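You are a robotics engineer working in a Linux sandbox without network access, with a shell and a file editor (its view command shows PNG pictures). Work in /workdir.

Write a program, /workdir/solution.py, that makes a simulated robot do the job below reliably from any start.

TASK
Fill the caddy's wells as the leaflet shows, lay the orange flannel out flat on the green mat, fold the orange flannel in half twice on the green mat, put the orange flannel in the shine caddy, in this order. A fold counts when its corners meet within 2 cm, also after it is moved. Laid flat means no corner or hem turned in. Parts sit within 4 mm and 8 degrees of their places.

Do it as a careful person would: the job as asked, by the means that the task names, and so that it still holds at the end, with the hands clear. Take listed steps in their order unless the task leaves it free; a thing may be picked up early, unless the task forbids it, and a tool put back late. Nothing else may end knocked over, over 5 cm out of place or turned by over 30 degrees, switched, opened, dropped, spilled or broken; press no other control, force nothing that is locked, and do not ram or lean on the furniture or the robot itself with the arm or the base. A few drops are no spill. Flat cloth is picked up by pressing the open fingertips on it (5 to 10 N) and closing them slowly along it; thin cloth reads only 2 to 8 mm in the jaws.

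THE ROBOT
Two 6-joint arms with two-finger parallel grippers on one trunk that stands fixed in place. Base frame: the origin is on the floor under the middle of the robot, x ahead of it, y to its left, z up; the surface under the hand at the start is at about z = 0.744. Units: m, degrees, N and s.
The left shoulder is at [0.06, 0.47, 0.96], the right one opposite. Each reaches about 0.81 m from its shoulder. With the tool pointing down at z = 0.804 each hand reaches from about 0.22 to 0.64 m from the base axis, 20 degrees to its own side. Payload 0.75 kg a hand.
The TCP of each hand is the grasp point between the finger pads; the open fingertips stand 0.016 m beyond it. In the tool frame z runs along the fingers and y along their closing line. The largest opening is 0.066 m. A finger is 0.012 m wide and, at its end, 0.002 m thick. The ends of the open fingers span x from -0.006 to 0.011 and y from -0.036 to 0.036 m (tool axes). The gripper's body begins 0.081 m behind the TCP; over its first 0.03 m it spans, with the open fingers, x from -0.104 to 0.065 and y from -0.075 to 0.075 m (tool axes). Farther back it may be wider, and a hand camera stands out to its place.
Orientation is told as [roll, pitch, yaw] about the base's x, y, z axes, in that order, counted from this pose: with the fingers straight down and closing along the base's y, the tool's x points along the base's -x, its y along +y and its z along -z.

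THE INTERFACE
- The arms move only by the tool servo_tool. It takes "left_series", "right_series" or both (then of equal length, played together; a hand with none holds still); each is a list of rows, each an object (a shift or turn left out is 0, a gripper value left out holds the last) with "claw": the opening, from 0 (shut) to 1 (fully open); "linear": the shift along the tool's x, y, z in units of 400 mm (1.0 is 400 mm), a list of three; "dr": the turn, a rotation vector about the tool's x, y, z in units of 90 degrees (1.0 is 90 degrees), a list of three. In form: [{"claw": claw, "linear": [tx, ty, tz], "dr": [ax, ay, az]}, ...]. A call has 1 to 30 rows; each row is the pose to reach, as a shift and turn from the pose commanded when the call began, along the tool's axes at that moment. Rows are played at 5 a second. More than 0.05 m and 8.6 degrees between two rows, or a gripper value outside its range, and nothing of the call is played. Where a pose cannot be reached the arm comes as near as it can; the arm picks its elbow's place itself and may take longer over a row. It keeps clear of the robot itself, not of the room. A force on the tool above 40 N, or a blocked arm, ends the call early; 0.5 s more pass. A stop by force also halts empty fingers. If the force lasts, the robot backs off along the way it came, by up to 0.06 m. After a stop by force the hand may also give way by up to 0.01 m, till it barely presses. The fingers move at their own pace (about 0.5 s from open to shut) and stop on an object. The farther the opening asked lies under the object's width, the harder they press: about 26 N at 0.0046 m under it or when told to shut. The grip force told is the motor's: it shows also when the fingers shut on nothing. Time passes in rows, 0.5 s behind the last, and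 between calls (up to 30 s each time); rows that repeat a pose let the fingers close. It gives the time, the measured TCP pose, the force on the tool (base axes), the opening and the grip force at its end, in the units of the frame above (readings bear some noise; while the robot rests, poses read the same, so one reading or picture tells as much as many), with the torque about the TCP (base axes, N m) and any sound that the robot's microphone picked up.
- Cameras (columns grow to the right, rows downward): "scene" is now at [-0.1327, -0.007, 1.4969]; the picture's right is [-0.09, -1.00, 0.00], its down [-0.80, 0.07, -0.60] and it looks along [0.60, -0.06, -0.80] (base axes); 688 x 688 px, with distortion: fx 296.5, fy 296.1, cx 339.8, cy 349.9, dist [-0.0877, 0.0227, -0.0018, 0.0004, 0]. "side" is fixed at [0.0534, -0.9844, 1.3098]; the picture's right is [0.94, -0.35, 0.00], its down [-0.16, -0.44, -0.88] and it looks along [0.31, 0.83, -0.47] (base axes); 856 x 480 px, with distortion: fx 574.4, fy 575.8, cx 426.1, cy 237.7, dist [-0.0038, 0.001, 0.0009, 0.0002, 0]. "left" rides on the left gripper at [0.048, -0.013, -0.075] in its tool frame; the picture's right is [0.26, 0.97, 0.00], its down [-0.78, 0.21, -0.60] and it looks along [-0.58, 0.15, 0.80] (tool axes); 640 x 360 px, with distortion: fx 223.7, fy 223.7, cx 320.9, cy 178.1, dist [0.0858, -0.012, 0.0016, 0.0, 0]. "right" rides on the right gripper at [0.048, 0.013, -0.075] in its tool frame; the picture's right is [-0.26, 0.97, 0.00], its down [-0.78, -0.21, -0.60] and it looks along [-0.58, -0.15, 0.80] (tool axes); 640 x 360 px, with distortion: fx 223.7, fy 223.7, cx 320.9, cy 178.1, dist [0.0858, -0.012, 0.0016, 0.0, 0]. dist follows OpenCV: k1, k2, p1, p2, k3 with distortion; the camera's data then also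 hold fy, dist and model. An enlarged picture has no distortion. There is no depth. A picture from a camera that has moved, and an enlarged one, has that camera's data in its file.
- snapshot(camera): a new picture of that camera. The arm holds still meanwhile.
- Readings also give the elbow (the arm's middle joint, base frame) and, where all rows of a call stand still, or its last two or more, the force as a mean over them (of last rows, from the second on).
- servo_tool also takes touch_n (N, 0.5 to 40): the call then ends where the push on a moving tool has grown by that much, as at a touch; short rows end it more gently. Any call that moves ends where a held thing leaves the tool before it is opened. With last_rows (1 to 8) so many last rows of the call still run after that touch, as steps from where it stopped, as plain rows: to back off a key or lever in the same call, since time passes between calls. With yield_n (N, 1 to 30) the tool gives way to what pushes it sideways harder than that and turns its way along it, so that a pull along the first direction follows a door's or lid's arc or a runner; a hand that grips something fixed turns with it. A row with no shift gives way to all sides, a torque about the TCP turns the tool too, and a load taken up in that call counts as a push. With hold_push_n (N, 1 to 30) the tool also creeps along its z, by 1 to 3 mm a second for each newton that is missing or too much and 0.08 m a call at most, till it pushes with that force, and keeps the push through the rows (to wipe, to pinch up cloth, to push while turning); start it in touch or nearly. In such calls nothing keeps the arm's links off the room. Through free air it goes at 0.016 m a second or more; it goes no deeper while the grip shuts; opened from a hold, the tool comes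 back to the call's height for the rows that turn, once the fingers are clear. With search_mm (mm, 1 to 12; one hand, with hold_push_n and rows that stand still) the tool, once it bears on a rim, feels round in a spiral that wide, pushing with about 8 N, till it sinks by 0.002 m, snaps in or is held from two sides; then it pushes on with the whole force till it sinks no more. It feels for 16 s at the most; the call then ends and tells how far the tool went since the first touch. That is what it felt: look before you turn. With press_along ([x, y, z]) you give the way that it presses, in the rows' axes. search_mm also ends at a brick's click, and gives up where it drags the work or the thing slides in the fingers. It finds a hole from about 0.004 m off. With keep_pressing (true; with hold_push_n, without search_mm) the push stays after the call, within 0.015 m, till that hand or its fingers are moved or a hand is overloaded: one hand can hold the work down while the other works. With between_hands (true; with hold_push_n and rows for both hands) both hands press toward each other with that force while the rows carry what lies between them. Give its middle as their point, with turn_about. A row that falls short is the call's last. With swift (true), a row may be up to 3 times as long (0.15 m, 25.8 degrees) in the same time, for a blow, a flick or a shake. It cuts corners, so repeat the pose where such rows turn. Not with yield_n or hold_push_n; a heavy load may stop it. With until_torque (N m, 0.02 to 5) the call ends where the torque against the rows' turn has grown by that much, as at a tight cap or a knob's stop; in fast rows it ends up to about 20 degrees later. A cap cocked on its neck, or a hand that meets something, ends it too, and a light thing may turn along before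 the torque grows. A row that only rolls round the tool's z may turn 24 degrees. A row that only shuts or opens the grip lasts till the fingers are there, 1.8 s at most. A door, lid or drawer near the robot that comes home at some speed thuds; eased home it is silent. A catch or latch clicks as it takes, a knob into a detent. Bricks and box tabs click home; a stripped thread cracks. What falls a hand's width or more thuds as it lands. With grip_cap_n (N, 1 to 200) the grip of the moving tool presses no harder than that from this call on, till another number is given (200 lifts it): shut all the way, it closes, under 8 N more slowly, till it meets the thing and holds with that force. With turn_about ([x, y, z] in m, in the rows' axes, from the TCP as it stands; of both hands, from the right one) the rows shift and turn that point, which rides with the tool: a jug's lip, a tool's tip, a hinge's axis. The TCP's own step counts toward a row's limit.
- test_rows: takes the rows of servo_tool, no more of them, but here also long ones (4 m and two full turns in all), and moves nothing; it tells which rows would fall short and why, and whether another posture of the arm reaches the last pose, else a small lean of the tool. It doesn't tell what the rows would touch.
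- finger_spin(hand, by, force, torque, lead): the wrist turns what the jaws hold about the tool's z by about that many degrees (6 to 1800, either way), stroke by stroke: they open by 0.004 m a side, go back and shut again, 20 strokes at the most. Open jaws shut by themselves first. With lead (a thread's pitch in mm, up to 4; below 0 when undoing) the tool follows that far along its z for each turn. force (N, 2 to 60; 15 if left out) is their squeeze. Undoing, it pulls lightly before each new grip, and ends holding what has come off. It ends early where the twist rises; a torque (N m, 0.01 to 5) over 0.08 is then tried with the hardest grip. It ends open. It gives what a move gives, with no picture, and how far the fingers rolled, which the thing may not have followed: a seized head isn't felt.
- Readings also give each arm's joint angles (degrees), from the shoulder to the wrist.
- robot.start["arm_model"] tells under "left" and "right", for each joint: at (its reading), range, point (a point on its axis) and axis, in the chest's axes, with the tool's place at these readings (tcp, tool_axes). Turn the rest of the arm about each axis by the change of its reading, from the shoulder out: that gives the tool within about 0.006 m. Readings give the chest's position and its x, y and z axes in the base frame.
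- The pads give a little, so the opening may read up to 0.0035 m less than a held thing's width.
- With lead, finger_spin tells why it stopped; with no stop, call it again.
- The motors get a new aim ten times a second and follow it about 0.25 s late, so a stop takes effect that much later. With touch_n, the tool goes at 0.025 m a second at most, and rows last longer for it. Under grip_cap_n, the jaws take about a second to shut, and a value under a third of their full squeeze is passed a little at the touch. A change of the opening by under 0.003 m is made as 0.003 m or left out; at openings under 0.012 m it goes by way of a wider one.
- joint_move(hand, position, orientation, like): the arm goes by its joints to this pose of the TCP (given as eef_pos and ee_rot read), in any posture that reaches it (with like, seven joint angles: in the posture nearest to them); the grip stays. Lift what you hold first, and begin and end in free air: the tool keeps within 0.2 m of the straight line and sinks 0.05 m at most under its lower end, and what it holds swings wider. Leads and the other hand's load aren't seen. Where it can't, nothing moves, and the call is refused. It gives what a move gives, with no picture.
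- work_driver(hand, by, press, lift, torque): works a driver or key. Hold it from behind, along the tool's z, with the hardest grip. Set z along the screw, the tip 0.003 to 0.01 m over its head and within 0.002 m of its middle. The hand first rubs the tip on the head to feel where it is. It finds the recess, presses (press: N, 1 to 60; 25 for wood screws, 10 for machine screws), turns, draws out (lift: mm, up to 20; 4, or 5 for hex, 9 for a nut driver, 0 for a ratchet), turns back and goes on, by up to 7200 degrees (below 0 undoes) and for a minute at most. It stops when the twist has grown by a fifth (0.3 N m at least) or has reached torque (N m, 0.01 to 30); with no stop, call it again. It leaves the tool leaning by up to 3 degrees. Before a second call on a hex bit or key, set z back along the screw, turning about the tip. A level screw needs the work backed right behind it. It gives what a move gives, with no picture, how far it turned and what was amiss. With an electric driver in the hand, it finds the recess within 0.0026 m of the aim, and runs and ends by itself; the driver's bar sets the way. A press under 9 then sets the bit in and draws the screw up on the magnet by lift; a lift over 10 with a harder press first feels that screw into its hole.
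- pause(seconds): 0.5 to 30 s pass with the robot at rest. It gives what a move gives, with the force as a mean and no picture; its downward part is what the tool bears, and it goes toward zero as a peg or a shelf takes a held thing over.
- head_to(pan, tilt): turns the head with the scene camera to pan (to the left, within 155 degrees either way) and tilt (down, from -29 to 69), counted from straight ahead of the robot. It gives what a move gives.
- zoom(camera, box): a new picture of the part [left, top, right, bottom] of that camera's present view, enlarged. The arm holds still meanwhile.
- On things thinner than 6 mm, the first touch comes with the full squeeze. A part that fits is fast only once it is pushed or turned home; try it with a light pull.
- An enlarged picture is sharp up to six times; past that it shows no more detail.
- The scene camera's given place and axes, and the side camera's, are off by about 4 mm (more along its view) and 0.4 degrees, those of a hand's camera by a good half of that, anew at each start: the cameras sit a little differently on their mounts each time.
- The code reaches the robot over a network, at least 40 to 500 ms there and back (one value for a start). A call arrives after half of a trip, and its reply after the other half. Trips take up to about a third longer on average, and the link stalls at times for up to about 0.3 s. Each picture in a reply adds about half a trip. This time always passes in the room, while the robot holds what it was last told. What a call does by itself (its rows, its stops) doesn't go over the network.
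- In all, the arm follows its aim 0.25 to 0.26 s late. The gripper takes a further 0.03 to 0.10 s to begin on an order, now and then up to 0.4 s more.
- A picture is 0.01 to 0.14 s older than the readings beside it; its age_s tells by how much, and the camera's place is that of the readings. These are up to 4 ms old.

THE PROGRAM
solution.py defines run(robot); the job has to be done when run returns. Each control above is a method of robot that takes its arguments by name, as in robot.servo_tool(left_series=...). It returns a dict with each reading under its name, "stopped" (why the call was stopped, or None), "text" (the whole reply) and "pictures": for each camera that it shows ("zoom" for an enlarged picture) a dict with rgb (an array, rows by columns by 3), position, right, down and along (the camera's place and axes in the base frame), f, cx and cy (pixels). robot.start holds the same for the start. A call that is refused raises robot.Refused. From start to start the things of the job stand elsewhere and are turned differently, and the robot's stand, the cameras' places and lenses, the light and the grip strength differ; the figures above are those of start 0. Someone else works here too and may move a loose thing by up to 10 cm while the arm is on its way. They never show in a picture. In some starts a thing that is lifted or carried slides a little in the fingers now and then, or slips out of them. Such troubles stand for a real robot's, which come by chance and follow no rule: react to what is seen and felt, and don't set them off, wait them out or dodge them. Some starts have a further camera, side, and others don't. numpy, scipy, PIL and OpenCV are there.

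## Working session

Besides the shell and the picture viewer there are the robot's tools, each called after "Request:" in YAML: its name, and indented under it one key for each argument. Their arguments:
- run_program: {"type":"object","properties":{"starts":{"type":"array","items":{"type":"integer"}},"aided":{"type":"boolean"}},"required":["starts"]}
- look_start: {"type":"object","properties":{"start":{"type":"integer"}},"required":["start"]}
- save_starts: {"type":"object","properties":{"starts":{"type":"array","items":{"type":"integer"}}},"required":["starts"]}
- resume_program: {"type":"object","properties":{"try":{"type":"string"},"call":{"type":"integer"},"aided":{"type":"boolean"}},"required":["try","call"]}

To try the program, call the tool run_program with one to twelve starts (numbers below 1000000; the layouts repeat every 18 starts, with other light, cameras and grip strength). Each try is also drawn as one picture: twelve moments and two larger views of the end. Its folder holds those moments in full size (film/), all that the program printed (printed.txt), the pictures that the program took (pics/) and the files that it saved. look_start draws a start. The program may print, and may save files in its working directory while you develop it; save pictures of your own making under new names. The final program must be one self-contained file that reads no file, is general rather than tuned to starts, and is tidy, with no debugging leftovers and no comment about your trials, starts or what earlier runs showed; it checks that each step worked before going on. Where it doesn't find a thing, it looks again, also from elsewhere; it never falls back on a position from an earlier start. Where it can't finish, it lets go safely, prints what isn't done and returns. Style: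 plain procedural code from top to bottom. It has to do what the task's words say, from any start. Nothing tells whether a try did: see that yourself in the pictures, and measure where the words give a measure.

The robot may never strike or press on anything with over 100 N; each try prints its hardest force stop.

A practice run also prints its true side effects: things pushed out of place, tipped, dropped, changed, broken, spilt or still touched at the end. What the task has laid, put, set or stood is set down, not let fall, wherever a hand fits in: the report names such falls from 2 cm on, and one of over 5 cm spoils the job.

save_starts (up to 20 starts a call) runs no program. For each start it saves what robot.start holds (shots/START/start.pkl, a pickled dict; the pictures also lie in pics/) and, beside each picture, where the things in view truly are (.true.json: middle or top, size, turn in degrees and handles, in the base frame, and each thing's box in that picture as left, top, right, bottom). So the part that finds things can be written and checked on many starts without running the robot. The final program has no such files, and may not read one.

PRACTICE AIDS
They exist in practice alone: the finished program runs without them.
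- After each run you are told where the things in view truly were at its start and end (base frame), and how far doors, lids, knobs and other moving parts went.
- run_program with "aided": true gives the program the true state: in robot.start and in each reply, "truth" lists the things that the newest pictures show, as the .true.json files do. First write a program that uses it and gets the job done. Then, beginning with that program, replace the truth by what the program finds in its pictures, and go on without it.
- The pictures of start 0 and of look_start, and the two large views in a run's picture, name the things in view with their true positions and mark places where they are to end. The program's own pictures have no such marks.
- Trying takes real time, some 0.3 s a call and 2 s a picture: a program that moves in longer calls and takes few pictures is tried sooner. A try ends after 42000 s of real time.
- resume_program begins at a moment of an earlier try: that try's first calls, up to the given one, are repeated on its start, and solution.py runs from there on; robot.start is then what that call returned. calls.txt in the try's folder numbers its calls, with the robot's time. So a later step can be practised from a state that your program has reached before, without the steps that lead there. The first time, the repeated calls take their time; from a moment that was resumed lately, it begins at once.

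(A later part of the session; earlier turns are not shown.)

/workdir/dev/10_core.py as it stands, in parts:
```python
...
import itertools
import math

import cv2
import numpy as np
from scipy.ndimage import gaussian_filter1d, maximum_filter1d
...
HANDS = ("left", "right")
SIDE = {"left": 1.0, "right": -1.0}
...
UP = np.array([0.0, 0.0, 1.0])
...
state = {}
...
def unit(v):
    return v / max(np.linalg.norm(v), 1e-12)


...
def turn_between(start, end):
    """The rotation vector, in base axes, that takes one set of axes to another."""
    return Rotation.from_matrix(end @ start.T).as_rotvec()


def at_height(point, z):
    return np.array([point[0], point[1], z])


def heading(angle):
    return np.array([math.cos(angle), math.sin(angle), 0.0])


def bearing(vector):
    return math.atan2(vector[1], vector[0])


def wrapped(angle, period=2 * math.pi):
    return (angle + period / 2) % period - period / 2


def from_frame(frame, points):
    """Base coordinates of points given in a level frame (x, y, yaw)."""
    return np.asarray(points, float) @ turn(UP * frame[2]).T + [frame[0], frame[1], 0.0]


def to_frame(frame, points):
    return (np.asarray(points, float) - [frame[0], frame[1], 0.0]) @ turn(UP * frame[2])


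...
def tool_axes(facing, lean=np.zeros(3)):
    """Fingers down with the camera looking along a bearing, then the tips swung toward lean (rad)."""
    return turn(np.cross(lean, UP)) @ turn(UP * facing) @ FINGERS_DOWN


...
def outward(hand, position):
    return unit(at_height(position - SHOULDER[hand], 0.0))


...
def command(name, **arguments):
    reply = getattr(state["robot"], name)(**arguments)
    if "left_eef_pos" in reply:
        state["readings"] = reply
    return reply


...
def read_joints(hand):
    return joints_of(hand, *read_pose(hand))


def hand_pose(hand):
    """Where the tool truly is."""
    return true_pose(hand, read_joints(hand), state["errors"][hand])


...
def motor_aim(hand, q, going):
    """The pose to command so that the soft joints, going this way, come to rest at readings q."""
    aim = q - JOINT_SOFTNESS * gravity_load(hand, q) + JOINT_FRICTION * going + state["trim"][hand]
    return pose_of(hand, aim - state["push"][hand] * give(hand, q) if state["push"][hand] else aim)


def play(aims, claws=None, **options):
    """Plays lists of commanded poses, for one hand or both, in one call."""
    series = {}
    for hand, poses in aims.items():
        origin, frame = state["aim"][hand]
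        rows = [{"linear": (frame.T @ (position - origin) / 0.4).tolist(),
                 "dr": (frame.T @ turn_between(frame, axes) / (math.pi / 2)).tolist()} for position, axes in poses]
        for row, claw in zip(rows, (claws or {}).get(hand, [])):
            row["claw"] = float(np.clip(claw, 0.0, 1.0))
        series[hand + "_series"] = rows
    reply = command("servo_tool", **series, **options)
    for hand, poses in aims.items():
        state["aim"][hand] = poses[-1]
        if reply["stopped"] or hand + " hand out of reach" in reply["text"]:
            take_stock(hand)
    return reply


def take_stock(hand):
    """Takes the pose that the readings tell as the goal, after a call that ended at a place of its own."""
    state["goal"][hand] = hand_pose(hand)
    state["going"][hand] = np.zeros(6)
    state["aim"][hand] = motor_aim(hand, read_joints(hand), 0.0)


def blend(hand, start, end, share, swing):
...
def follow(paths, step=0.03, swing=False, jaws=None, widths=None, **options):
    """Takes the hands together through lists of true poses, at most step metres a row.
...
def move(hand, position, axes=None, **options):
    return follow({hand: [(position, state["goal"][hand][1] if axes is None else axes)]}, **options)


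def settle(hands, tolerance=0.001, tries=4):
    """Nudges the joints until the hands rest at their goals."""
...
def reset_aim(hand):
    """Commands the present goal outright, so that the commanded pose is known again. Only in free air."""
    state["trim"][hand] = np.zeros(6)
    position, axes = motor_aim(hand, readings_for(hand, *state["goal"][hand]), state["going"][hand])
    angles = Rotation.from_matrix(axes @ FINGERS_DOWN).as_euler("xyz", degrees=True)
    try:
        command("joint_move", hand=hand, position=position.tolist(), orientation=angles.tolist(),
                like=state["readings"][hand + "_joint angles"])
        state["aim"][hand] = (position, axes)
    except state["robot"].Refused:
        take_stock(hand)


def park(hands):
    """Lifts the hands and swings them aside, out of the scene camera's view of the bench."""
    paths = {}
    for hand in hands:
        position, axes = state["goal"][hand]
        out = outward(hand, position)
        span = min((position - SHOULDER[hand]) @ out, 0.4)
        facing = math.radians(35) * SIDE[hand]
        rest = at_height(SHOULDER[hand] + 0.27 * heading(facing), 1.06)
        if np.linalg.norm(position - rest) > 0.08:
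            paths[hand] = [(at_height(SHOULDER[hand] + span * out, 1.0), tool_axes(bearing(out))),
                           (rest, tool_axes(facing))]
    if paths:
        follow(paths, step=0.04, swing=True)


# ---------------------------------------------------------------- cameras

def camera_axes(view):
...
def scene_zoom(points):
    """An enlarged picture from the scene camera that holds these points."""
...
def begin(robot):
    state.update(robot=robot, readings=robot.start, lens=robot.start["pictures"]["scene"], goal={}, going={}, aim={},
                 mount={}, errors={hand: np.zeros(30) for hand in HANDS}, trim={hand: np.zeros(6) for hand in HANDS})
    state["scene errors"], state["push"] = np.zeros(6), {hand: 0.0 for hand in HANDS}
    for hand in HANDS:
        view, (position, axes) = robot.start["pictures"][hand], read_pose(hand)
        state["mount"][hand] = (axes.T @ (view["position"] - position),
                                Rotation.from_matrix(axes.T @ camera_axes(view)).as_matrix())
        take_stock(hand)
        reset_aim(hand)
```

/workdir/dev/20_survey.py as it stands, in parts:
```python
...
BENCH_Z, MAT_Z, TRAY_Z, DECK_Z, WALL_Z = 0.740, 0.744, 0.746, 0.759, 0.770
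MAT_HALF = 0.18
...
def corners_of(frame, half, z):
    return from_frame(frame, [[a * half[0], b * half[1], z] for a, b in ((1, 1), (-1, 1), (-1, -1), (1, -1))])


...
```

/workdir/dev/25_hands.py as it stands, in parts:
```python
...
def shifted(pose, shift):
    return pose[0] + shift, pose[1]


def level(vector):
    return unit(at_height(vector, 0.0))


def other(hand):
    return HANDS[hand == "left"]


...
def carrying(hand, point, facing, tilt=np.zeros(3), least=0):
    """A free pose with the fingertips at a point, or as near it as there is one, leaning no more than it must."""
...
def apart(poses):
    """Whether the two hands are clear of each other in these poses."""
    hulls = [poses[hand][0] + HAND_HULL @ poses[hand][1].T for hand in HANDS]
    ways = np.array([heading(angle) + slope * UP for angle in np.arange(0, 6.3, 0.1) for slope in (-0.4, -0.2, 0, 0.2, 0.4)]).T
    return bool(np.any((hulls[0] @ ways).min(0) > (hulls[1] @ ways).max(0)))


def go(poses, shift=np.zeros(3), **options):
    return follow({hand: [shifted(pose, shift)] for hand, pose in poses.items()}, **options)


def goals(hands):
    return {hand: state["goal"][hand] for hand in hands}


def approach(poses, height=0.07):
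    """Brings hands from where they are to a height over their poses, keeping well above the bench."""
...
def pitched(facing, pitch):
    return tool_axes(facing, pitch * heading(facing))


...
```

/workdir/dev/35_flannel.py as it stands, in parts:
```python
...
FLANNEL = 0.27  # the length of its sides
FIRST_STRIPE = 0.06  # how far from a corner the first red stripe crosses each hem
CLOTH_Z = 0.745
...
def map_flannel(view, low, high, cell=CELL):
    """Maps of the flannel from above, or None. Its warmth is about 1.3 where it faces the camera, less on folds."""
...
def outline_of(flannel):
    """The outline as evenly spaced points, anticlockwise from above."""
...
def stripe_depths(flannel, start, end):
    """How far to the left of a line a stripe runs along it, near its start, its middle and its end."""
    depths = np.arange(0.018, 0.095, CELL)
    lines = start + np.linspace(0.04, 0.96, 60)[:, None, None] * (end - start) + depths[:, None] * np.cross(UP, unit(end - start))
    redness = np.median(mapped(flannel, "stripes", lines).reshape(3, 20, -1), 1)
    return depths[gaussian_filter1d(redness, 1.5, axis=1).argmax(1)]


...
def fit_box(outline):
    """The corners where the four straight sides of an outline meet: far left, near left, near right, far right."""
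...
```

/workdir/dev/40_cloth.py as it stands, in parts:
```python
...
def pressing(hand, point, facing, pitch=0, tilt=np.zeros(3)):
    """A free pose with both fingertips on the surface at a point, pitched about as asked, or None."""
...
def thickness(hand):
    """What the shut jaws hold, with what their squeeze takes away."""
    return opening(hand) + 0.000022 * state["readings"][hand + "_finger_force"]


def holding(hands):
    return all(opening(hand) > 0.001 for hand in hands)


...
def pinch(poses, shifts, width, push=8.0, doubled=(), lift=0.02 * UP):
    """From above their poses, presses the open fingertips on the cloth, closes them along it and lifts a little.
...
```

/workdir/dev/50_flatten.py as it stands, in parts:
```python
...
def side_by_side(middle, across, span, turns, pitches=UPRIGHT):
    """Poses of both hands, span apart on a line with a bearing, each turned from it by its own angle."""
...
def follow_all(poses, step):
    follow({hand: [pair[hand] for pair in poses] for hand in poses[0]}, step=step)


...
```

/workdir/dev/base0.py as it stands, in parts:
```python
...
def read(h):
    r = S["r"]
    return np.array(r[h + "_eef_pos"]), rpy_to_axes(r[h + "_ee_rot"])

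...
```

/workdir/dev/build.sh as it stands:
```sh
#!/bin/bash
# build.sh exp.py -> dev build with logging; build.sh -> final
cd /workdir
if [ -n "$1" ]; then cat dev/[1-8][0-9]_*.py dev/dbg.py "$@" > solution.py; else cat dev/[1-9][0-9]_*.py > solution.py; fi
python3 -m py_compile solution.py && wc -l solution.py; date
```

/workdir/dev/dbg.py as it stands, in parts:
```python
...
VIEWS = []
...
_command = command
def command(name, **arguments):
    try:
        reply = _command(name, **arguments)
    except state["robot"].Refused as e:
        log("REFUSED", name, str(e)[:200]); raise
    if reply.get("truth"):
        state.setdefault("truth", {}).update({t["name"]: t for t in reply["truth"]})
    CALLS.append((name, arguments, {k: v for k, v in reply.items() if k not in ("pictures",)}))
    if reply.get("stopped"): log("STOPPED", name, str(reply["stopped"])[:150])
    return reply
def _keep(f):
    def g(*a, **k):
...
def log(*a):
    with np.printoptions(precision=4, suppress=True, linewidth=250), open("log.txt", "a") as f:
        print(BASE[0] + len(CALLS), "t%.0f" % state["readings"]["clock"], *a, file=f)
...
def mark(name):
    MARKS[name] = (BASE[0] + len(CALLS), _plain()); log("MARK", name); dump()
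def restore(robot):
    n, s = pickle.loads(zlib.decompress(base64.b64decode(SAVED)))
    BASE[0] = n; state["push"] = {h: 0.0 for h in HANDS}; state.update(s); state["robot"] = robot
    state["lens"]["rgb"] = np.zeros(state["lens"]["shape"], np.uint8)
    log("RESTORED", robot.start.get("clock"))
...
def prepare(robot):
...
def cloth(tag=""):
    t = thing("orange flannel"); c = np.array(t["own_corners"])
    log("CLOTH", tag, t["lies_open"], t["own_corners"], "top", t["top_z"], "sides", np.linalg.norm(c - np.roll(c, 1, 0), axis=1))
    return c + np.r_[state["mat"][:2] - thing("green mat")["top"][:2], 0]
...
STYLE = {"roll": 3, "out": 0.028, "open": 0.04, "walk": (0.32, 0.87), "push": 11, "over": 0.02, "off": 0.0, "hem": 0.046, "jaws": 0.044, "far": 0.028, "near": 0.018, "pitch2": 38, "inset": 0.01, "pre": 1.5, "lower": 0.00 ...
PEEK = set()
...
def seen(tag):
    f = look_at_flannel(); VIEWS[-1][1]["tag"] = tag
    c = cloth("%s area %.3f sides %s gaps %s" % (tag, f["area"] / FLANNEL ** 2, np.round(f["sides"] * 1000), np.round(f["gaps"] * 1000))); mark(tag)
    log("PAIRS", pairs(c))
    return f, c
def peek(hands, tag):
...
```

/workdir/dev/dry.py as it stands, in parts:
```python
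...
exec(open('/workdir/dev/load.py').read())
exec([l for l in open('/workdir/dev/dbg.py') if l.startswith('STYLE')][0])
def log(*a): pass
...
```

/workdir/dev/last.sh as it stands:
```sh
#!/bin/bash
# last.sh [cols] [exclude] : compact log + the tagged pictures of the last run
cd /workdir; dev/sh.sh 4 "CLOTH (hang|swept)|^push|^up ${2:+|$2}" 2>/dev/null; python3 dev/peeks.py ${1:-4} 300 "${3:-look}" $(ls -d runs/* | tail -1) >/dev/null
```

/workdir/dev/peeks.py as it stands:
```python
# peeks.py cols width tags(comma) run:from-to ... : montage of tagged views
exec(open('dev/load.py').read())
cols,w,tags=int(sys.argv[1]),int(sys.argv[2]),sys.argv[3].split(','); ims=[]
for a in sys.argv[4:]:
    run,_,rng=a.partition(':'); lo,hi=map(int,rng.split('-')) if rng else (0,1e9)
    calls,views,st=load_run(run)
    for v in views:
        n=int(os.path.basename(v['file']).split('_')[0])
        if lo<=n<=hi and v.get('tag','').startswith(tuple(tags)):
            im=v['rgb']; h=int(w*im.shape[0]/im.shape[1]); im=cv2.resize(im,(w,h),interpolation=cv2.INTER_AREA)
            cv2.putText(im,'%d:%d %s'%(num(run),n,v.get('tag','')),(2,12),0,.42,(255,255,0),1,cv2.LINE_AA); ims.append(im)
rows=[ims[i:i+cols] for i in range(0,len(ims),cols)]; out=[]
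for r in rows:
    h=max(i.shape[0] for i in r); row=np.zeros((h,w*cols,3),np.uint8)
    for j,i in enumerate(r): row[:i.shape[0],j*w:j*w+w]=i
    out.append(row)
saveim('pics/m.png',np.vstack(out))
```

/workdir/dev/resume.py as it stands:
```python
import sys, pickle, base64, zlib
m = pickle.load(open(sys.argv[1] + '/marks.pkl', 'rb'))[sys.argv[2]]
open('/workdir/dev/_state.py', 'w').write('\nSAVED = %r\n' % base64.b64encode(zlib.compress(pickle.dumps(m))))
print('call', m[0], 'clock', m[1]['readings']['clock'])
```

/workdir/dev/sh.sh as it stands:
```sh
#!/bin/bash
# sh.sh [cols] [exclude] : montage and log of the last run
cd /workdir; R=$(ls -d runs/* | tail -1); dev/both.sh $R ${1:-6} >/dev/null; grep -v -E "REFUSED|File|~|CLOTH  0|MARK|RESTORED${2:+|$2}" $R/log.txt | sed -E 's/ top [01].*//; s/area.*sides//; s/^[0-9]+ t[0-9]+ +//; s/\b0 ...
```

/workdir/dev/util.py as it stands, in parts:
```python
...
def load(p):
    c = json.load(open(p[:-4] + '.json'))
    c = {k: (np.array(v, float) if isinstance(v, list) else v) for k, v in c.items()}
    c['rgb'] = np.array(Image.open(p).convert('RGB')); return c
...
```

```bash
cd /workdir && cat > dev/e34.py <<'E'

import re
@guarded
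def run(robot):
    prepare(robot)
    for hand in HANDS:
        move(hand, np.array([0.36, 0.1 * SIDE[hand], 0.9]), tool_axes(-SIDE[hand] * 1.2), swing=True, step=0.04)
        origin, frame = state["aim"][hand]
        for facing, pitch in ((90, 0), (90, 14), (45, 0), (0, 0)):
            for y in (-0.15, -0.08, 0.0, 0.08, 0.15, 0.25):
              for z in (0.752,):
                xs = np.arange(0.33, 0.18, -0.005)[:30]
                axes = pitched(-SIDE[hand] * math.radians(facing), math.radians(pitch))
                rows = [{"linear": (frame.T @ (np.array([x, y * SIDE[hand], z]) - origin) / 0.4).tolist(), "dr": (frame.T @ turn_between(frame, axes) / (math.pi / 2)).tolist()} for x in xs]
                t = _command("test_rows", **{hand + "_series": rows})["text"]
                m = re.search(r"row (\d+)[^;]*", t)
                log(hand, facing, pitch, y, z, m and "x %.3f %s" % (xs[int(m.group(1)) - 1], m.group(0)[:60]), t[:300] if y == 0 and facing == 90 and not pitch else "")
        park([hand])
E
dev/build.sh dev/_cache.py dev/e34.py
```

```text
2020 solution.py
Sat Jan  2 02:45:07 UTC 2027
```

Request:
run_program:
  starts: [12]
  aided: true

```text
start 12: the program ran to its end; ended at 38 s after 55 calls; force stops 0; side effects: none; picture: runs/066_start12/film.png
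truly, at the start (base frame, m): wax tin middle [0.24, 0.217, 0.753], turned 143.0 degrees; dauber middle [0.265, 0.424, 0.779], turned 169.0 degrees; cream jar middle [0.317, 0.267, 0.764], turned -90.0 degrees; edge dye bottle middle [0.333, 0.174, 0.777], turned -100.0 degrees; orange flannel middle [0.496, 0.279, 0.756], its own corners [[0.525, 0.268, 0.741], [0.498, 0.177, 0.741], [0.547, 0.194, 0.744], [0.43, 0.31, 0.741]], 29% lying open; green mat top [0.395, -0.085, 0.744], turned -90.0 degrees; caddy top [0.425, -0.41, 0.746], turned -90.0 degrees; steel shank middle [0.33, 0.523, 0.76], turned 0.0 degrees; heel dowel middle [0.423, 0.525, 0.769], turned 0.0 degrees; heel dowel middle [0.468, 0.525, 0.769], turned 0.0 degrees; cork filler middle [0.397, 0.586, 0.76], turned 0.0 degrees; rubber top piece middle [0.294, 0.585, 0.762], turned 0.0 degrees
truly, at the end (base frame, m): wax tin middle [0.24, 0.217, 0.753], turned 143.0 degrees; dauber middle [0.265, 0.424, 0.779], turned 169.0 degrees; cream jar middle [0.317, 0.267, 0.764], turned -90.0 degrees; edge dye bottle middle [0.333, 0.174, 0.777], turned -100.0 degrees; orange flannel middle [0.496, 0.279, 0.756], its own corners [[0.525, 0.268, 0.741], [0.498, 0.177, 0.741], [0.547, 0.194, 0.744], [0.43, 0.31, 0.741]], 29% lying open; green mat top [0.395, -0.085, 0.744], turned -90.0 degrees; caddy top [0.425, -0.41, 0.746], turned -90.0 degrees; rubber top piece middle [0.294, 0.585, 0.762], turned 0.0 degrees; dark heel lift middle [0.294, 0.673, 0.761], turned 0.0 degrees; cork filler middle [0.397, 0.586, 0.76], turned 0.0 degrees; dark heel lift middle [0.394, 0.673, 0.761], turned 0.0 degrees; steel shank middle [0.33, 0.523, 0.76], turned 0.0 degrees; parts board middle [0.395, 0.665, 0.756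], turned -90.0 degrees; heel dowel middle [0.423, 0.525, 0.769], turned 0.0 degrees; leather sole middle [0.395, 0.773, 0.768], turned 0.0 degrees; heel dowel middle [0.468, 0.525, 0.769], turned 0.0 degrees
```

```bash
cd /workdir && cut -c1-400 $(ls -d runs/* | tail -1)/log.txt | sed -E 's/^[0-9]+ t[0-9]+ +//; s/the arm would meet//; s/0.752//'
```

```text
cached calibration
left 90 0 -0.15  x 0.330 row 1, 2, 3, 4, 5, 6, 7, 8, 9, 10, 11, 12, 13, 14, 15, 16, 1 
left 90 0 -0.08  x 0.330 row 1, 2, 3, 4, 5, 6, 17, 18, 19, 20, 21, 22, 23, 24, 25, 26 
left 90 0 0.0  x 0.250 row 17, 18, 19, 20, 21, 22, 23, 24, 25, 26, 27, 28, 29, 30 ( left hand would fall short: row 17, 18, 19, 20, 21, 22, 23, 24, 25, 26, 27, 28, 29, 30 (row 17:  the robot's body; short by 0.004 m and 0.0 degrees; no clear posture reaches the last pose from here)
left 90 0 0.08  x 0.250 row 17, 18, 19, 20, 21, 22, 23, 24, 25, 26, 27, 28, 29, 30 ( 
left 90 0 0.15  x 0.250 row 17, 18, 19, 20, 21, 22, 23, 24, 25, 26, 27, 28, 29, 30 ( 
left 90 0 0.25  x 0.250 row 17, 18, 19, 20, 21, 22, 23, 24, 25, 26, 27, 28, 29, 30 ( 
left 90 14 -0.15  x 0.330 row 1, 2, 3, 4, 5, 6, 7, 8, 9, 10, 11, 12, 13, 14, 15, 16, 1 
left 90 14 -0.08  x 0.250 row 17, 18, 19, 20, 21, 22, 23, 24, 25, 26, 27, 28, 29, 30 ( 
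left 90 14 0.0  x 0.250 row 17, 18, 19, 20, 21, 22, 23, 24, 25, 26, 27, 28, 29, 30 ( 
left 90 14 0.08  x 0.250 row 17, 18, 19, 20, 21, 22, 23, 24, 25, 26, 27, 28, 29, 30 ( 
left 90 14 0.15  x 0.250 row 17, 18, 19, 20, 21, 22, 23, 24, 25, 26, 27, 28, 29, 30 ( 
left 90 14 0.25  x 0.250 row 17, 18, 19, 20, 21, 22, 23, 24, 25, 26, 27, 28, 29, 30 ( 
left 45 0 -0.15  x 0.330 row 1, 2, 3, 4, 5, 6, 7, 8, 9, 10, 11, 12, 13, 14, 15, 16, 1 
left 45 0 -0.08  x 0.330 row 1, 2, 3, 4, 5, 6, 20, 21, 22, 23, 24, 25, 26, 27, 28, 29 
left 45 0 0.0  x 0.235 row 20, 21, 22, 23, 24, 25, 26, 27, 28, 29, 30 (row 20: the  
left 45 0 0.08  x 0.235 row 20, 21, 22, 23, 24, 25, 26, 27, 28, 29, 30 (row 20: the  
left 45 0 0.15  x 0.235 row 20, 21, 22, 23, 24, 25, 26, 27, 28, 29, 30 (row 20: the  
left 45 0 0.25  x 0.235 row 20, 21, 22, 23, 24, 25, 26, 27, 28, 29, 30 (row 20: the  
left 0 0 -0.15  x 0.330 row 1, 2, 3, 4, 5, 6, 7, 8, 9, 10, 11, 12, 13, 14, 15, 16, 1 
left 0 0 -0.08  x 0.330 row 1, 2, 3, 4, 5, 6, 20, 21, 22, 23, 24, 25, 26, 27, 28, 29 
left 0 0 0.0  x 0.235 row 20, 21, 22, 23, 24, 25, 26, 27, 28, 29, 30 (row 20: the  
left 0 0 0.08  x 0.235 row 20, 21, 22, 23, 24, 25, 26, 27, 28, 29, 30 (row 20: the  
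left 0 0 0.15  x 0.235 row 20, 21, 22, 23, 24, 25, 26, 27, 28, 29, 30 (row 20: the  
left 0 0 0.25  x 0.235 row 20, 21, 22, 23, 24, 25, 26, 27, 28, 29, 30 (row 20: the  
right 90 0 -0.15  x 0.330 row 1, 2, 3, 4, 5, 6, 7, 8, 9, 10, 11, 12, 13, 14, 15, 16, 1 
right 90 0 -0.08  x 0.330 row 1, 2, 3, 4, 5, 6, 17, 18, 19, 20, 21, 22, 23, 24, 25, 26 
right 90 0 0.0  x 0.250 row 17, 18, 19, 20, 21, 22, 23, 24, 25, 26, 27, 28, 29, 30 ( right hand would fall short: row 17, 18, 19, 20, 21, 22, 23, 24, 25, 26, 27, 28, 29, 30 (row 17:  the robot's body; short by 0.004 m and 0.0 degrees; no clear posture reaches the last pose from here)
right 90 0 0.08  x 0.250 row 17, 18, 19, 20, 21, 22, 23, 24, 25, 26, 27, 28, 29, 30 ( 
right 90 0 0.15  x 0.250 row 17, 18, 19, 20, 21, 22, 23, 24, 25, 26, 27, 28, 29, 30 ( 
right 90 0 0.25  x 0.250 row 17, 18, 19, 20, 21, 22, 23, 24, 25, 26, 27, 28, 29, 30 ( 
right 90 14 -0.15  x 0.330 row 1, 2, 3, 4, 5, 6, 7, 8, 9, 10, 11, 12, 13, 14, 15, 16, 1 
right 90 14 -0.08  x 0.250 row 17, 18, 19, 20, 21, 22, 23, 24, 25, 26, 27, 28, 29, 30 ( 
right 90 14 0.0  x 0.250 row 17, 18, 19, 20, 21, 22, 23, 24, 25, 26, 27, 28, 29, 30 ( 
right 90 14 0.08  x 0.250 row 17, 18, 19, 20, 21, 22, 23, 24, 25, 26, 27, 28, 29, 30 ( 
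right 90 14 0.15  x 0.250 row 17, 18, 19, 20, 21, 22, 23, 24, 25, 26, 27, 28, 29, 30 ( 
right 90 14 0.25  x 0.250 row 17, 18, 19, 20, 21, 22, 23, 24, 25, 26, 27, 28, 29, 30 ( 
right 45 0 -0.15  x 0.330 row 1, 2, 3, 4, 5, 6, 7, 8, 9, 10, 11, 12, 13, 14, 15, 16, 1 
right 45 0 -0.08  x 0.330 row 1, 2, 3, 4, 5, 6, 20, 21, 22, 23, 24, 25, 26, 27, 28, 29 
right 45 0 0.0  x 0.235 row 20, 21, 22, 23, 24, 25, 26, 27, 28, 29, 30 (row 20: the  
right 45 0 0.08  x 0.235 row 20, 21, 22, 23, 24, 25, 26, 27, 28, 29, 30 (row 20: the  
right 45 0 0.15  x 0.235 row 20, 21, 22, 23, 24, 25, 26, 27, 28, 29, 30 (row 20: the  
right 45 0 0.25  x 0.235 row 20, 21, 22, 23, 24, 25, 26, 27, 28, 29, 30 (row 20: the  
right 0 0 -0.15  x 0.330 row 1, 2, 3, 4, 5, 6, 7, 8, 9, 10, 11, 12, 13, 14, 15, 16, 1 
right 0 0 -0.08  x 0.330 row 1, 2, 3, 4, 5, 6, 7, 20, 21, 22, 23, 24, 25, 26, 27, 28, 
right 0 0 0.0  x 0.235 row 20, 21, 22, 23, 24, 25, 26, 27, 28, 29, 30 (row 20: the  
right 0 0 0.08  x 0.235 row 20, 21, 22, 23, 24, 25, 26, 27, 28, 29, 30 (row 20: the  
right 0 0 0.15  x 0.235 row 20, 21, 22, 23, 24, 25, 26, 27, 28, 29, 30 (row 20: the  
right 0 0 0.25  x 0.235 row 20, 21, 22, 23, 24, 25, 26, 27, 28, 29, 30 (row 20: the  
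```

```bash
cd /workdir && python3 - <<'E'
import pickle,re,glob
C,V,S=pickle.load(open('/workdir/runs/065_start12/log.pkl','rb'))
for i in range(5,28):
    name,a,r=C[i]
    if 'left_eef_pos' not in r: print(i,name); continue
    print(i,len(a.get('left_series',[])),r['left_eef_pos'],r['left_ee_rot'],r['left_wrist_force'],r['right_wrist_force'],[round(x*400,1) for x in a['left_series'][-1]['linear']] if 'left_series' in a else '',[round(x*90,1) for x in a['left_series'][-1]['dr']] if 'left_series' in a else '', r['stopped'] or '')
E
sed -n 1,22p runs/065_start12/log.txt | cut -c1-200
```

```text
5 1 [0.4843, 0.0398, 0.765] [2.9, -6.9, -69.5] [-12.3, 12.0, 3.2] [1.1, -0.4, -3.8] [-3.8, 8.1, -6.2] [-0.8, -0.8, -1.1] 
6 1 [0.4849, 0.0424, 0.7633] [2.5, -6.6, -69.2] [0.2, -2.2, 2.0] [11.0, 6.4, -6.1] [6.7, -1.6, 5.3] [0.8, 1.0, 0.3] 
7 1 [0.4844, 0.0414, 0.7618] [2.4, -7.0, -69.4] [11.2, -11.5, -0.5] [-7.8, -6.3, 2.1] [-7.4, -1.4, -12.5] [-0.5, -1.5, 0.5] 
8 1 [0.484, 0.042, 0.7605] [2.3, -6.8, -69.4] [-10.0, 11.6, 6.6] [-7.2, -5.6, 2.6] [6.5, -2.7, 17.4] [0.5, 1.2, 0.0] 
9 4 [0.4848, 0.041, 0.7606] [2.3, -6.9, -69.4] [-9.4, 9.0, 8.1] [-4.4, -2.5, 6.6] [2.9, 0.9, 4.1] [0.1, 0.7, -0.5] 
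10 5 [0.5039, 0.0154, 0.7606] [2.0, -18.0, -69.8] [-0.4, 0.2, 9.2] [-8.6, -3.8, 5.7] [-29.0, 8.1, 7.7] [0.9, -11.1, 0.3] 
11 4 [0.5049, 0.0137, 0.7631] [1.6, -18.6, -69.6] [-10.4, 10.0, 1.1] [1.1, 2.2, -1.3] [-17.2, 2.7, -18.1] [-0.8, -2.5, -0.2] 
12 5 [0.506, 0.0133, 0.8194] [1.8, -18.7, -69.3] [-0.1, 0.3, -4.5] [0.1, -0.1, -3.8] [-27.4, 5.1, -67.6] [-0.8, -1.0, -0.5] 
13 22 [0.2941, 0.6331, 1.0597] [3.4, -0.6, 37.0] [6.8, 4.1, 2.5] [4.8, -3.2, 2.6] [538.8, 37.6, -441.3] [-21.6, 20.0, -104.3] 
14 snapshot
15 zoom
16 22 [0.2844, 0.0399, 0.829] [2.7, 1.7, -91.7] [-5.6, 20.7, 1.1] [-0.9, -12.4, 1.5] [388.8, -484.9, 189.3] [1.9, -7.4, 130.4] 
17 3 [0.2785, 0.0387, 0.7832] [2.6, 1.4, -92.6] [1.9, 2.2, 3.0] [0.9, -2.8, 2.8] [7.5, -7.8, 51.1] [0.8, 1.1, 0.4] 
18 3 [0.2773, 0.0391, 0.7615] [2.5, 1.5, -92.8] [1.3, 1.8, 3.4] [-0.2, -4.5, 4.1] [-0.3, -1.4, 21.0] [0.1, -0.0, 0.1] 
19 1 [0.2773, 0.0396, 0.7618] [2.3, 1.9, -92.4] [-4.1, 21.3, 4.6] [0.2, -11.8, -7.9] [-10.9, -3.6, -6.6] [-0.2, -1.0, -0.4] 
20 1 [0.2787, 0.0386, 0.7629] [2.2, 1.8, -92.1] [-1.1, 23.7, -1.6] [0.3, -18.6, -9.5] [-12.3, -2.7, -14.7] [-0.9, -2.3, 0.4] 
21 1 [0.279, 0.0386, 0.7635] [2.4, 1.6, -91.8] [7.0, 9.8, -2.2] [0.2, -20.7, -7.8] [0.2, -8.1, 0.9] [0.0, -0.1, 0.7] 
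22 1 [0.2791, 0.0375, 0.7611] [2.6, 0.9, -91.8] [3.3, 16.4, 6.3] [-4.5, -27.0, 6.6] [5.9, -3.7, 17.8] [0.8, 1.5, 0.1] 
23 4 [0.2791, 0.0373, 0.7607] [2.6, 0.8, -91.8] [4.1, 16.5, 8.0] [-1.1, -22.2, 12.0] [2.7, -0.4, 5.7] [0.5, 0.7, 0.1] 
24 14 [0.2802, 0.0385, 0.7604] [2.7, 1.0, -91.7] [2.9, 20.2, 9.2] [-8.7, -31.6, 9.6] [-1.3, 22.8, 5.0] [0.1, 0.4, 0.2] 
25 1 [0.2799, 0.0388, 0.7607] [2.6, 1.0, -91.3] [0.8, 27.1, 8.9] [-4.7, -27.3, 10.2] [0.0, 0.0, 0.0] [0.0, 0.0, 0.0] 
26 4 [0.2805, 0.0388, 0.7608] [2.7, 1.1, -91.4] [0.8, 24.4, 3.9] [2.1, -18.8, -0.5] [-4.4, 3.6, -8.1] [-0.8, -0.9, 0.2] 
27 3 [0.2963, 0.0371, 0.7809] [2.9, 1.2, -91.8] [-0.7, 24.8, -1.6] [-4.2, -24.6, -10.7] [-5.7, 21.4, -29.3] [-0.8, -1.0, 0.0] 
388 t678 RESTORED 678.6
390 t678 CLOTH look area 1.035 sides [272. 273. 277. 273.] gaps [1. 3. 1. 0.] 0.98 [[0.233, 0.078, 0.747], [0.505, 0.074, 0.746], [0.502, -0.201, 0.747], [0.227, -0.193, 0.745]] top 0.751 sides [0.271
390 t678 MARK look
390 t678 PAIRS [271. 272. 275. 275. 385. 388.]
404 t703 CLOTH look slid area 1.032 sides [273. 272. 274. 274.] gaps [1. 3. 1. 0.] 0.98 [[0.26, 0.061, 0.747], [0.53, 0.045, 0.746], [0.519, -0.23, 0.748], [0.243, -0.208, 0.745]] top 0.753 sides [0.2
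404 t703 MARK look slid
404 t703 PAIRS [270. 270. 275. 277. 383. 390.]
412 t717    push left [0.2753 0.0465 0.7481] miss [0. 0. 0.] lean 0 Fz 8.0 w 0.0399 0.0
412 t717    push right [ 0.2592 -0.1869  0.7482] miss [ 2.9 -4.7  0.6] lean 0 Fz 12.0 w 0.0394 0.0
414 t720    shut left [0.276  0.048  0.7481] miss [-0.3  0.3  0.3] lean 0 Fz 8.9 w 0.0022 32.2
414 t720    shut right [ 0.2618 -0.1868  0.7481] miss [-15.4  -3.1   0.5] lean 0 Fz 10.2 w 0.0022 27.2
416 t723    up left [0.2921 0.0466 0.7683] miss [ 0.8 -0.1  0.5] lean 0 Fz -1.6 w 0.0022 32.7
416 t723    up right [ 0.2758 -0.1878  0.7679] miss [-16.4  -3.    0.4] lean 0 Fz -10.7 w 0.0022 27.1
416 t723 CLOTH up 0.87 [[0.296, 0.059, 0.765], [0.514, 0.053, 0.746], [0.507, -0.223, 0.75], [0.268, -0.208, 0.765]] top 0.779 sides [0.2685 0.2189 0.2761 0.2399]
416 t723 THICK [0.0029194, 0.0027962]
421 t732    laid left [0.4753 0.0052 0.7549] miss [-18.7 -19.6   1.9] lean 16 Fz -3.2 w 0.0022 33.0
421 t732    laid right [ 0.4714 -0.1999  0.7479] miss [-12.7  -1.6  -5.2] lean 0 Fz 5.3 w 0.0022 27.1
422 t732 CLOTH laid 0.45 [[0.48, 0.013, 0.748], [0.507, 0.041, 0.746], [0.507, -0.227, 0.749], [0.463, -0.222, 0.748]] top 0.769 sides [0.2356 0.0389 0.268  0.0443]
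423 t735 CLOTH open 0.46 [[0.482, 0.019, 0.752], [0.507, 0.044, 0.745], [0.508, -0.228, 0.747], [0.469, -0.223, 0.758]] top 0.775 sides [0.2424 0.036  0.272  0.0408]
424 t737    swept left [ 0.5307 -0.0073  0.7591] miss [-23.1 -27.4   6. ] lean 30 Fz -1.1 w 0.0399 0.1
424 t737    swept right [ 0.5278 -0.2065  0.7478] miss [-16.1  -4.   -5.2] lean 0 Fz 2.2 w 0.0398 0.5
428 t744 CLOTH look fold1 area 0.475 sides [244. 115. 310. 135.] gaps [ 2. 23.  9.  2.] 0.46 [[0.517, 0.015, 0.755], [0.525, 0.041, 0.745], [0.545, -0.231, 0.747], [0.518, -0.232, 0.764]] top 0.773 si
```

```bash
cd /workdir
python3 - <<'E'
import re
p='/workdir/dev/10_core.py'; s=open(p).read()
s=s.replace('''import math

import cv2''','''import math
import re

import cv2''')
s=s.replace('''    reply = command("servo_tool", **series, **options)
    for hand, poses in aims.items():
        state["aim"][hand] = poses[-1]
        if reply["stopped"] or hand + " hand out of reach" in reply["text"]:
            take_stock(hand)
    return reply
''','''    reply = command("servo_tool", **series, **options)
    short = re.search(r"hand out of reach.*?row (\\d+)", reply["text"])
    for hand, poses in aims.items():
        state["aim"][hand] = poses[int(short[1]) - 1 if short else -1]
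        if reply["stopped"]:
            take_stock(hand)
        elif short:
            state["goal"][hand] = hand_pose(hand)
            state["astray"].add(hand)
    return dict(reply, stopped=reply["stopped"] or short)
''')
s=s.replace('''    state["going"][hand] = np.zeros(6)
    state["aim"][hand] = motor_aim(hand, read_joints(hand), 0.0)
''','''    state["going"][hand] = np.zeros(6)
    state["aim"][hand] = motor_aim(hand, read_joints(hand), 0.0)
    state["astray"].add(hand)
''')
s=s.replace('''        state["aim"][hand] = (position, axes)
    except''','''        state["aim"][hand] = (position, axes)
        state["astray"].discard(hand)
    except''')
s=s.replace('''        position, axes = state["goal"][hand]
        out = outward(hand, position)
        span =''','''        position, axes = state["goal"][hand]
        state["trim"][hand] = np.zeros(6)
        out = outward(hand, position)
        span =''')
s=s.replace('''        follow(paths, step=0.04, swing=True)

''','''        follow(paths, step=0.04, swing=True)
    for hand in sorted(state["astray"] & set(hands)):
        reset_aim(hand)

''')
s=s.replace('''    state["scene errors"], state["push"] = np.zeros(6), {hand: 0.0 for hand in HANDS}
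''','''    state["scene errors"], state["push"], state["astray"] = np.zeros(6), {hand: 0.0 for hand in HANDS}, set()
''')
open(p,'w').write(s)
p='/workdir/dev/dbg.py'; s=open(p).read()
s=s.replace('''state["push"] = {h: 0.0 for h in HANDS}; state.update(s)''','''state["push"] = {h: 0.0 for h in HANDS}; state["astray"] = set(); state.update(s)''')
s=s.replace('''    if reply.get("stopped"): log("STOPPED", name, str(reply["stopped"])[:150])
''','''    if reply.get("stopped"): log("STOPPED", name, str(reply["stopped"])[:150])
    for m in re.findall(r"\\w+ hand out of reach.*", reply.get("text", "")): log("SHORT", m[:5], m[55:160])
''')
open(p,'w').write(s)
E
cp dev/60_fold.py dev/old_fold7.py
cat > dev/60_fold.py <<'E'


# ---------------------------------------------------------------- folding

HEM = 0.03  # how much of a hem is gathered into the jaws
HEM_WIDTH = 0.04
SIDE_GAP = 0.018  # how far from its ends both hands pinch a hem
FACE_TO_FACE = {"left": math.pi, "right": 0.0}
LEANING_APART = {hand: 14 for hand in HANDS}
# Reach and height of the hands as they lay down the free half. Its hem has to brush the mat first, or it tucks under.
BRUSH = ((-0.087, 0.262), (0.008, 0.236), (0.053, 0.204), (0.097, 0.163), (0.14, 0.132), (0.18, 0.108))


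def folding_hand():
    """The hand that makes the second fold, from its own side."""
    return "right" if state["mat"][1] < 0 else "left"


def fold_place():
    """The frame at the middle of the open edge of the doubled flannel: on the mat, where the hands reach it best."""
    room = MAT_HALF - 0.012 - np.array([FLANNEL / 4, FLANNEL / 2, 0.0])
    middle = np.clip(to_frame(state["mat"], [0.38, 0.075 * SIDE[folding_hand()], 0.0]), -room, room)
    return np.r_[from_frame(state["mat"], middle - [FLANNEL / 4, 0, 0])[:2], state["mat"][2]]


def line_of(left, right):
    """The middle, bearing and length of the line from a point on the right to one on the left."""
    return (left + right) / 2, bearing(left - right), np.linalg.norm((left - right)[:2])


def free_hem(place, width):
    """The middle and bearing of the hem that has been laid down at a place, or None if it is not spread there."""
    region = corners_of(np.r_[from_frame(place, [0.04, 0, 0])[:2], place[2]], (0.09, width / 2 + 0.04), CLOTH_Z)
    flannel = map_flannel(scene_zoom(region), region.min(0), region.max(0))
    VIEWS[-1][1]["tag"] = "look free"
    if flannel is None:
        return None
    along = to_frame(place, flannel["grid"])[..., 0]
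    flannel["mask"] &= along < along[flannel["mask"]].min() + 0.075
    outline = outline_of(flannel)
    left, right = fit_box(outline)[1:3]
    gap = max(np.linalg.norm(outline - corner, axis=1).min() for corner in (left, right))
    tucked = np.abs(stripe_depths(flannel, left, right) - FIRST_STRIPE).max()
    log("FREE", np.ravel([to_frame(place, c)[:2] for c in (left, right)]), "gap %.3f" % gap, stripe_depths(flannel, left, right), "true", to_frame(place, cloth())[:, :2].ravel())
    middle, across, length = line_of(left, right)
    return (middle, across) if max(gap, tucked) < 0.01 and abs(length - width) < 0.015 else None


def hem_hold(point, across, span):
    """Poses of the hands that face each other over a hem, with a point midway between them."""
    return side_by_side(point, across, span, FACE_TO_FACE, LEANING_APART)


def pinch_near_hem(middle, across, span):
    """Raises a ridge at each end of the near hem: the inner fingers stand still, the outer ones gather the hem."""
    ahead = heading(across - math.pi / 2)
    poses = {hand: pressing(hand, middle + (HEM - HEM_WIDTH / 2) * ahead + SIDE[hand] * span / 2 * heading(across),
                            across + FACE_TO_FACE[hand], LEANING_APART[hand]) for hand in HANDS}
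    if None in poses.values() or not apart(poses):
        return False
    approach({hand: shifted(poses[hand], 0.015 * SIDE[hand] * heading(across)) for hand in HANDS})
    return pinch(poses, {hand: (HEM_WIDTH / 2 + 0.001) * ahead for hand in HANDS}, HEM_WIDTH, 8.0)


def lay_free_half(middle, across, span, place):
    """Lifts the flannel by the hem in the hands and lays its free half at a place. Gives the line of the free hem."""
    last, start = place[2] + math.pi / 2, from_frame(place, [-0.06, 0.0, MAT_Z + 0.285])
    lifted = middle + 0.11 * heading(across - math.pi / 2)
    follow_all([hem_hold(at_height(lifted, MAT_Z + 0.18), across, span)]
               + [hem_hold(at_height(lifted + share * (start - lifted), start[2]), across + share * wrapped(last - across), span)
                  for share in np.linspace(0, 1, 5)], 0.025)
    for lower in (0.0, 0.007, -0.005, 0.014):
        path = [hem_hold(from_frame(place, [reach, 0.0, MAT_Z + height - lower * (reach < 0.1)]), last, span) for reach, height in BRUSH]
        follow_all([hem_hold(start, last, span), path[0]], 0.025)
        peek(HANDS, "hang")
        follow_all(path[1:], 0.06)
        line = free_hem(place, span + 2 * SIDE_GAP)
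        if line is not None or not holding(HANDS):
            break
        go(hem_hold(from_frame(place, [0.09, 0.0, start[2]]), last, span))
    return line


def lay_hem(middle, across, span):
    """Brings the hem in the hands back over the free one and lets it spring open there."""
    ahead = heading(across - math.pi / 2)

    def over(reach, height):
        return hem_hold(at_height(middle + (STYLE["r1"] + reach) * ahead, MAT_Z + height), across, span)

    follow_all([over(0.095, 0.075), over(0.045, 0.042), over(0.018, 0.028), over(0.0, STYLE["z1"])], 0.014)
    settle(HANDS, 0.001, 2)
    peek(HANDS, "laid")
    go(over(-HEM_WIDTH / 2, STYLE["z1"]), step=0.004, jaws=HEM_WIDTH)
    peek(HANDS, "opened"); cloth("opened")
    go(over(-HEM_WIDTH / 2, 0.08), step=0.02)


def first_fold(flannel):
    """Both hands take the near hem, lay the flannel down away from the robot and bring that hem back onto the other."""
    middle, across, width = line_of(*flannel["box"][1:3])
    span = width - 2 * SIDE_GAP
    line = lay_free_half(middle, across, span, fold_place()) if pinch_near_hem(middle, across, span) else None
    if line is None or not holding(HANDS):
        return False
    state["line"] = line, span; mark("free")
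    lay_hem(*line, span)
    return True


def hem_points(corner, along, inset):
    return corner + inset * unit(along - corner)


def stroke(hand, start, end):
    """Passes the fingertips just over the folded flannel, so that they push over what stands up."""
    facing = min((bearing(end - start), bearing(start - end)), key=lambda angle: abs(wrapped(angle - bearing(outward(hand, start)))))
    poses = [carrying(hand, at_height(start + share * (end - start), MAT_Z + STYLE["z3"]), facing) for share in (0, 0.5, 1)]
    approach({hand: poses[0]}, 0.05)
    go({hand: poses[0]}, 0.005 * UP, step=0.015, jaws=0.025)
    settle([hand], 0.001, 2)
    follow({hand: poses}, step=0.008)
    go(goals([hand]), 0.07 * UP, step=0.02)


def second_fold(flannel):
    """One hand pinches both layers of the short hem on its side, near the open corner, and carries it onto the other."""
    hand = folding_hand()
    corner, closed, target, beside = (flannel["box"][k] for k in ((2, 3, 1, 0) if hand == "right" else (1, 0, 2, 3)))
    start, end = hem_points(corner, closed, STYLE["e2"]), hem_points(target, beside, STYLE["e2"])
    way, facing = level(end - start), bearing(closed - corner)
    pose = pressing(hand, start + (HEM - HEM_WIDTH / 2) * way, facing)
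    if pose is None:
        return False
    approach({hand: pose})
    if not pinch({hand: pose}, {hand: (HEM_WIDTH / 2 + 0.001) * way}, HEM_WIDTH, 10.0, [hand], 0.02 * UP + 0.015 * way):
        return False
    cloth("up"); log("THICK", thickness(hand))

    def over(share, height, beyond=0.0):
        point = (1 - share) * (start + HEM * way) + share * (end - STYLE["reach"] * way) + beyond * way
        return carrying(hand, at_height(point, MAT_Z + height), facing)

    low = STYLE["z2"]
    follow({hand: [over(0.25, 0.068), over(0.45, 0.095), over(0.6, 0.09), over(0.8, 0.062), over(0.95, 0.032), over(1.0, low + 0.006)]}, step=0.015)
    settle([hand], 0.001, 2)
    go({hand: over(1.0, low)})
    peek([hand], "laid"); cloth("laid")
    held = holding([hand])
    go({hand: over(1.0, low, HEM_WIDTH / 2)}, step=0.004, jaws=HEM_WIDTH)
    cloth("open")
    follow({hand: [over(1.0, low, HEM_WIDTH / 2 + 0.02), over(1.0, low, HEM_WIDTH / 2 + 0.04)]}, step=0.007)
    peek([hand], "swept")
    go({hand: over(1.0, 0.08, HEM_WIDTH / 2 + 0.04)}, step=0.02)
    return held
E
cat > dev/e22.py <<'E'

@guarded
def run(robot):
    restore(robot)
    f, c = seen("look")
    PEEK.update(["laid"]); STYLE.update(reach=0.035, r1=0.028, e2=0.04, z1=0.018, z2=0.012, z3=0.014)
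    assert first_fold(f); park(HANDS)
    f, c = seen("look fold1")
    assert second_fold(f); park(HANDS)
    f, c = seen("look fold2")
E
python3 dev/resume.py runs/065_start12 "look slid" && cp dev/_state.py dev/_slid12.py && dev/build.sh dev/_slid12.py dev/e22.py
```

```text
call 404 clock 703.0
2106 solution.py
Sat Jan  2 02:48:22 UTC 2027
```

Request:
resume_program:
  try: "065_start12"
  call: 404
  aided: true

```text
start 12: the program ran to its end; ended at 790 s after 48 calls; force stops 0; side effects: none; picture: runs/067_start12/film.png
truly, at the start (base frame, m): wax tin middle [0.24, 0.217, 0.753], turned 143.0 degrees; dauber middle [0.265, 0.424, 0.779], turned 169.0 degrees; cream jar middle [0.317, 0.267, 0.764], turned -90.0 degrees; edge dye bottle middle [0.333, 0.174, 0.777], turned -100.0 degrees; orange flannel middle [0.496, 0.279, 0.756], its own corners [[0.525, 0.268, 0.741], [0.498, 0.177, 0.741], [0.547, 0.194, 0.744], [0.43, 0.31, 0.741]], 29% lying open; green mat top [0.395, -0.085, 0.744], turned -90.0 degrees; caddy top [0.425, -0.41, 0.746], turned -90.0 degrees; steel shank middle [0.33, 0.523, 0.76], turned 0.0 degrees; heel dowel middle [0.423, 0.525, 0.769], turned 0.0 degrees; heel dowel middle [0.468, 0.525, 0.769], turned 0.0 degrees; cork filler middle [0.397, 0.586, 0.76], turned 0.0 degrees; rubber top piece middle [0.294, 0.585, 0.762], turned 0.0 degrees
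truly, at the end (base frame, m): wax tin middle [0.28, -0.327, 0.759], turned 19.0 degrees; dauber middle [0.28, -0.39, 0.785], turned 131.0 degrees; cream jar middle [0.279, -0.447, 0.77], turned 111.0 degrees; edge dye bottle middle [0.279, -0.505, 0.783], turned 118.0 degrees; orange flannel middle [0.376, -0.029, 0.749], its own corners [[0.313, 0.035, 0.747], [0.308, 0.037, 0.745], [0.314, 0.03, 0.763], [0.317, 0.035, 0.767]], 27% lying open; green mat top [0.395, -0.085, 0.744], turned -90.0 degrees; caddy top [0.424, -0.41, 0.746], turned -90.0 degrees; rubber top piece middle [0.294, 0.585, 0.762], turned 0.0 degrees; dark heel lift middle [0.294, 0.673, 0.761], turned 0.0 degrees; dark heel lift middle [0.394, 0.673, 0.761], turned 0.0 degrees; cork filler middle [0.397, 0.586, 0.76], turned 0.0 degrees; steel shank middle [0.33, 0.523, 0.76], turned 0.0 degrees; parts board middle [0.395, 0.665, 0.756], turned -90.0 degrees; heel dowel middle [0.423, 0.525, 0.769], turned 0.0 degrees; leather sole middle [0.395, 0.773, 0.768], turned 0.0 degrees; heel dowel middle [0.468, 0.525, 0.769], turned 0.0 degrees
```

```bash
cd /workdir && dev/last.sh 3
```

```text
CLOTH look [273. 272. 274. 274.] gaps [1. 3. 1. 0.] .98 [[.26, .061, .747], [.53, .045, .746], [.519, -.23, .748], [.243, -.208, .745]]
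PAIRS [270. 270. 275. 277. 383. 390.]
push left [.2668 .0486 .7477] miss [-1.3 -.5 -.5] lean 14 Fz 10.0 w .0401 .6
push right [ .2557 -.1897 .7483] miss [-.5 -.7 .6] lean 4 Fz 16.3 w .0393 .1
shut left [.2808 .0445 .7479] miss [-8.1 -3.7 -.3] lean 14 Fz 10.2 w .0027 7.0
shut right [ .2752 -.1863 .7482] miss [-1.9 3.6 .5] lean 4 Fz 12.2 w .0078 19.9
up left [.2875 .0435 .7712] miss [-1.5 -4.6 3. ] lean 14 Fz -4.9 w .0026 7.1
up right [ .2794 -.1873 .7701] miss [2.2 2.6 2.4] lean 4 Fz -5.5 w .002 33.2
FREE [-.0079 .1193 .0044 -.1557] gap .003 [.06 .061 .063] true [ .1816 .1267 -.0105 .1206 .0022 -.1545 .1793 -.1323]
laid left [.3321 .0268 .7622] miss [-.7 -0. .2] lean 14 Fz -5.4 w .0026 6.6
laid right [ .3453 -.2119 .7622] miss [ .6 -.8 .2] lean 14 Fz -5.0 w .002 32.8
CLOTH laid .5 [[.335, .034, .759], [.31, .041, .747], [.307, -.235, .75], [.346, -.229, .769]]
opened left [.3127 .0262 .7616] miss [-.1 .3 -.4] lean 14 Fz -5.3 w .0399 .2
opened right [ .3252 -.2136 .7626] miss [ .6 -1.5 .6] lean 14 Fz -5.3 w .0405 .0
CLOTH opened .51 [[.325, .036, .749], [.311, .041, .748], [.308, -.235, .75], [.318, -.231, .752]]
CLOTH look fold1 [280. 140. 275. 142.] gaps [1. 2. 3. 2.] .51 [[.325, .036, .749], [.311, .041, .748], [.308, -.235, .75], [.318, -.231, .752]]
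PAIRS [ 11. 15. 267. 272. 272. 276.]
push right [ .3492 -.2212 .7478] miss [1.6 .9 .3] lean 0 Fz 13.3 w .0405 .1
shut right [ .3518 -.2048 .748 ] miss [ 4.1 -3.6 .4] lean 0 Fz 14.0 w .0049 32.8
up right [ .3506 -.185 .7694] miss [2.7 1.1 1.9] lean 0 Fz -5.4 w .0048 32.8
CLOTH up .45 [[.323, .03, .749], [.309, .035, .748], [.322, -.199, .766], [.326, -.202, .771]]
THICK .0055216
laid right [.3483 .0099 .7572] miss [-.9 .6 1.2] lean 0 Fz 6.5 w .0051 33.5
CLOTH laid .27 [[.316, .035, .75], [.309, .037, .746], [.317, -.003, .758], [.321, -.004, .761]]
CLOTH laid .27 [[.316, .035, .75], [.309, .037, .746], [.317, -.003, .758], [.321, -.004, .761]]
CLOTH open .27 [[.314, .035, .747], [.308, .037, .746], [.319, .017, .771], [.319, .03, .771]]
swept right [.3495 .0715 .7574] miss [-.1 2.2 1.4] lean 8 Fz 2.9 w .0398 .0
CLOTH look fold2 [139. 147. 137. 145.] gaps [5. 1. 1. 4.] .27 [[.313, .035, .747], [.308, .037, .745], [.314, .03, .763], [.317, .035, .767]]
PAIRS [ 6. 7. 17. 20. 20. 24.]
```

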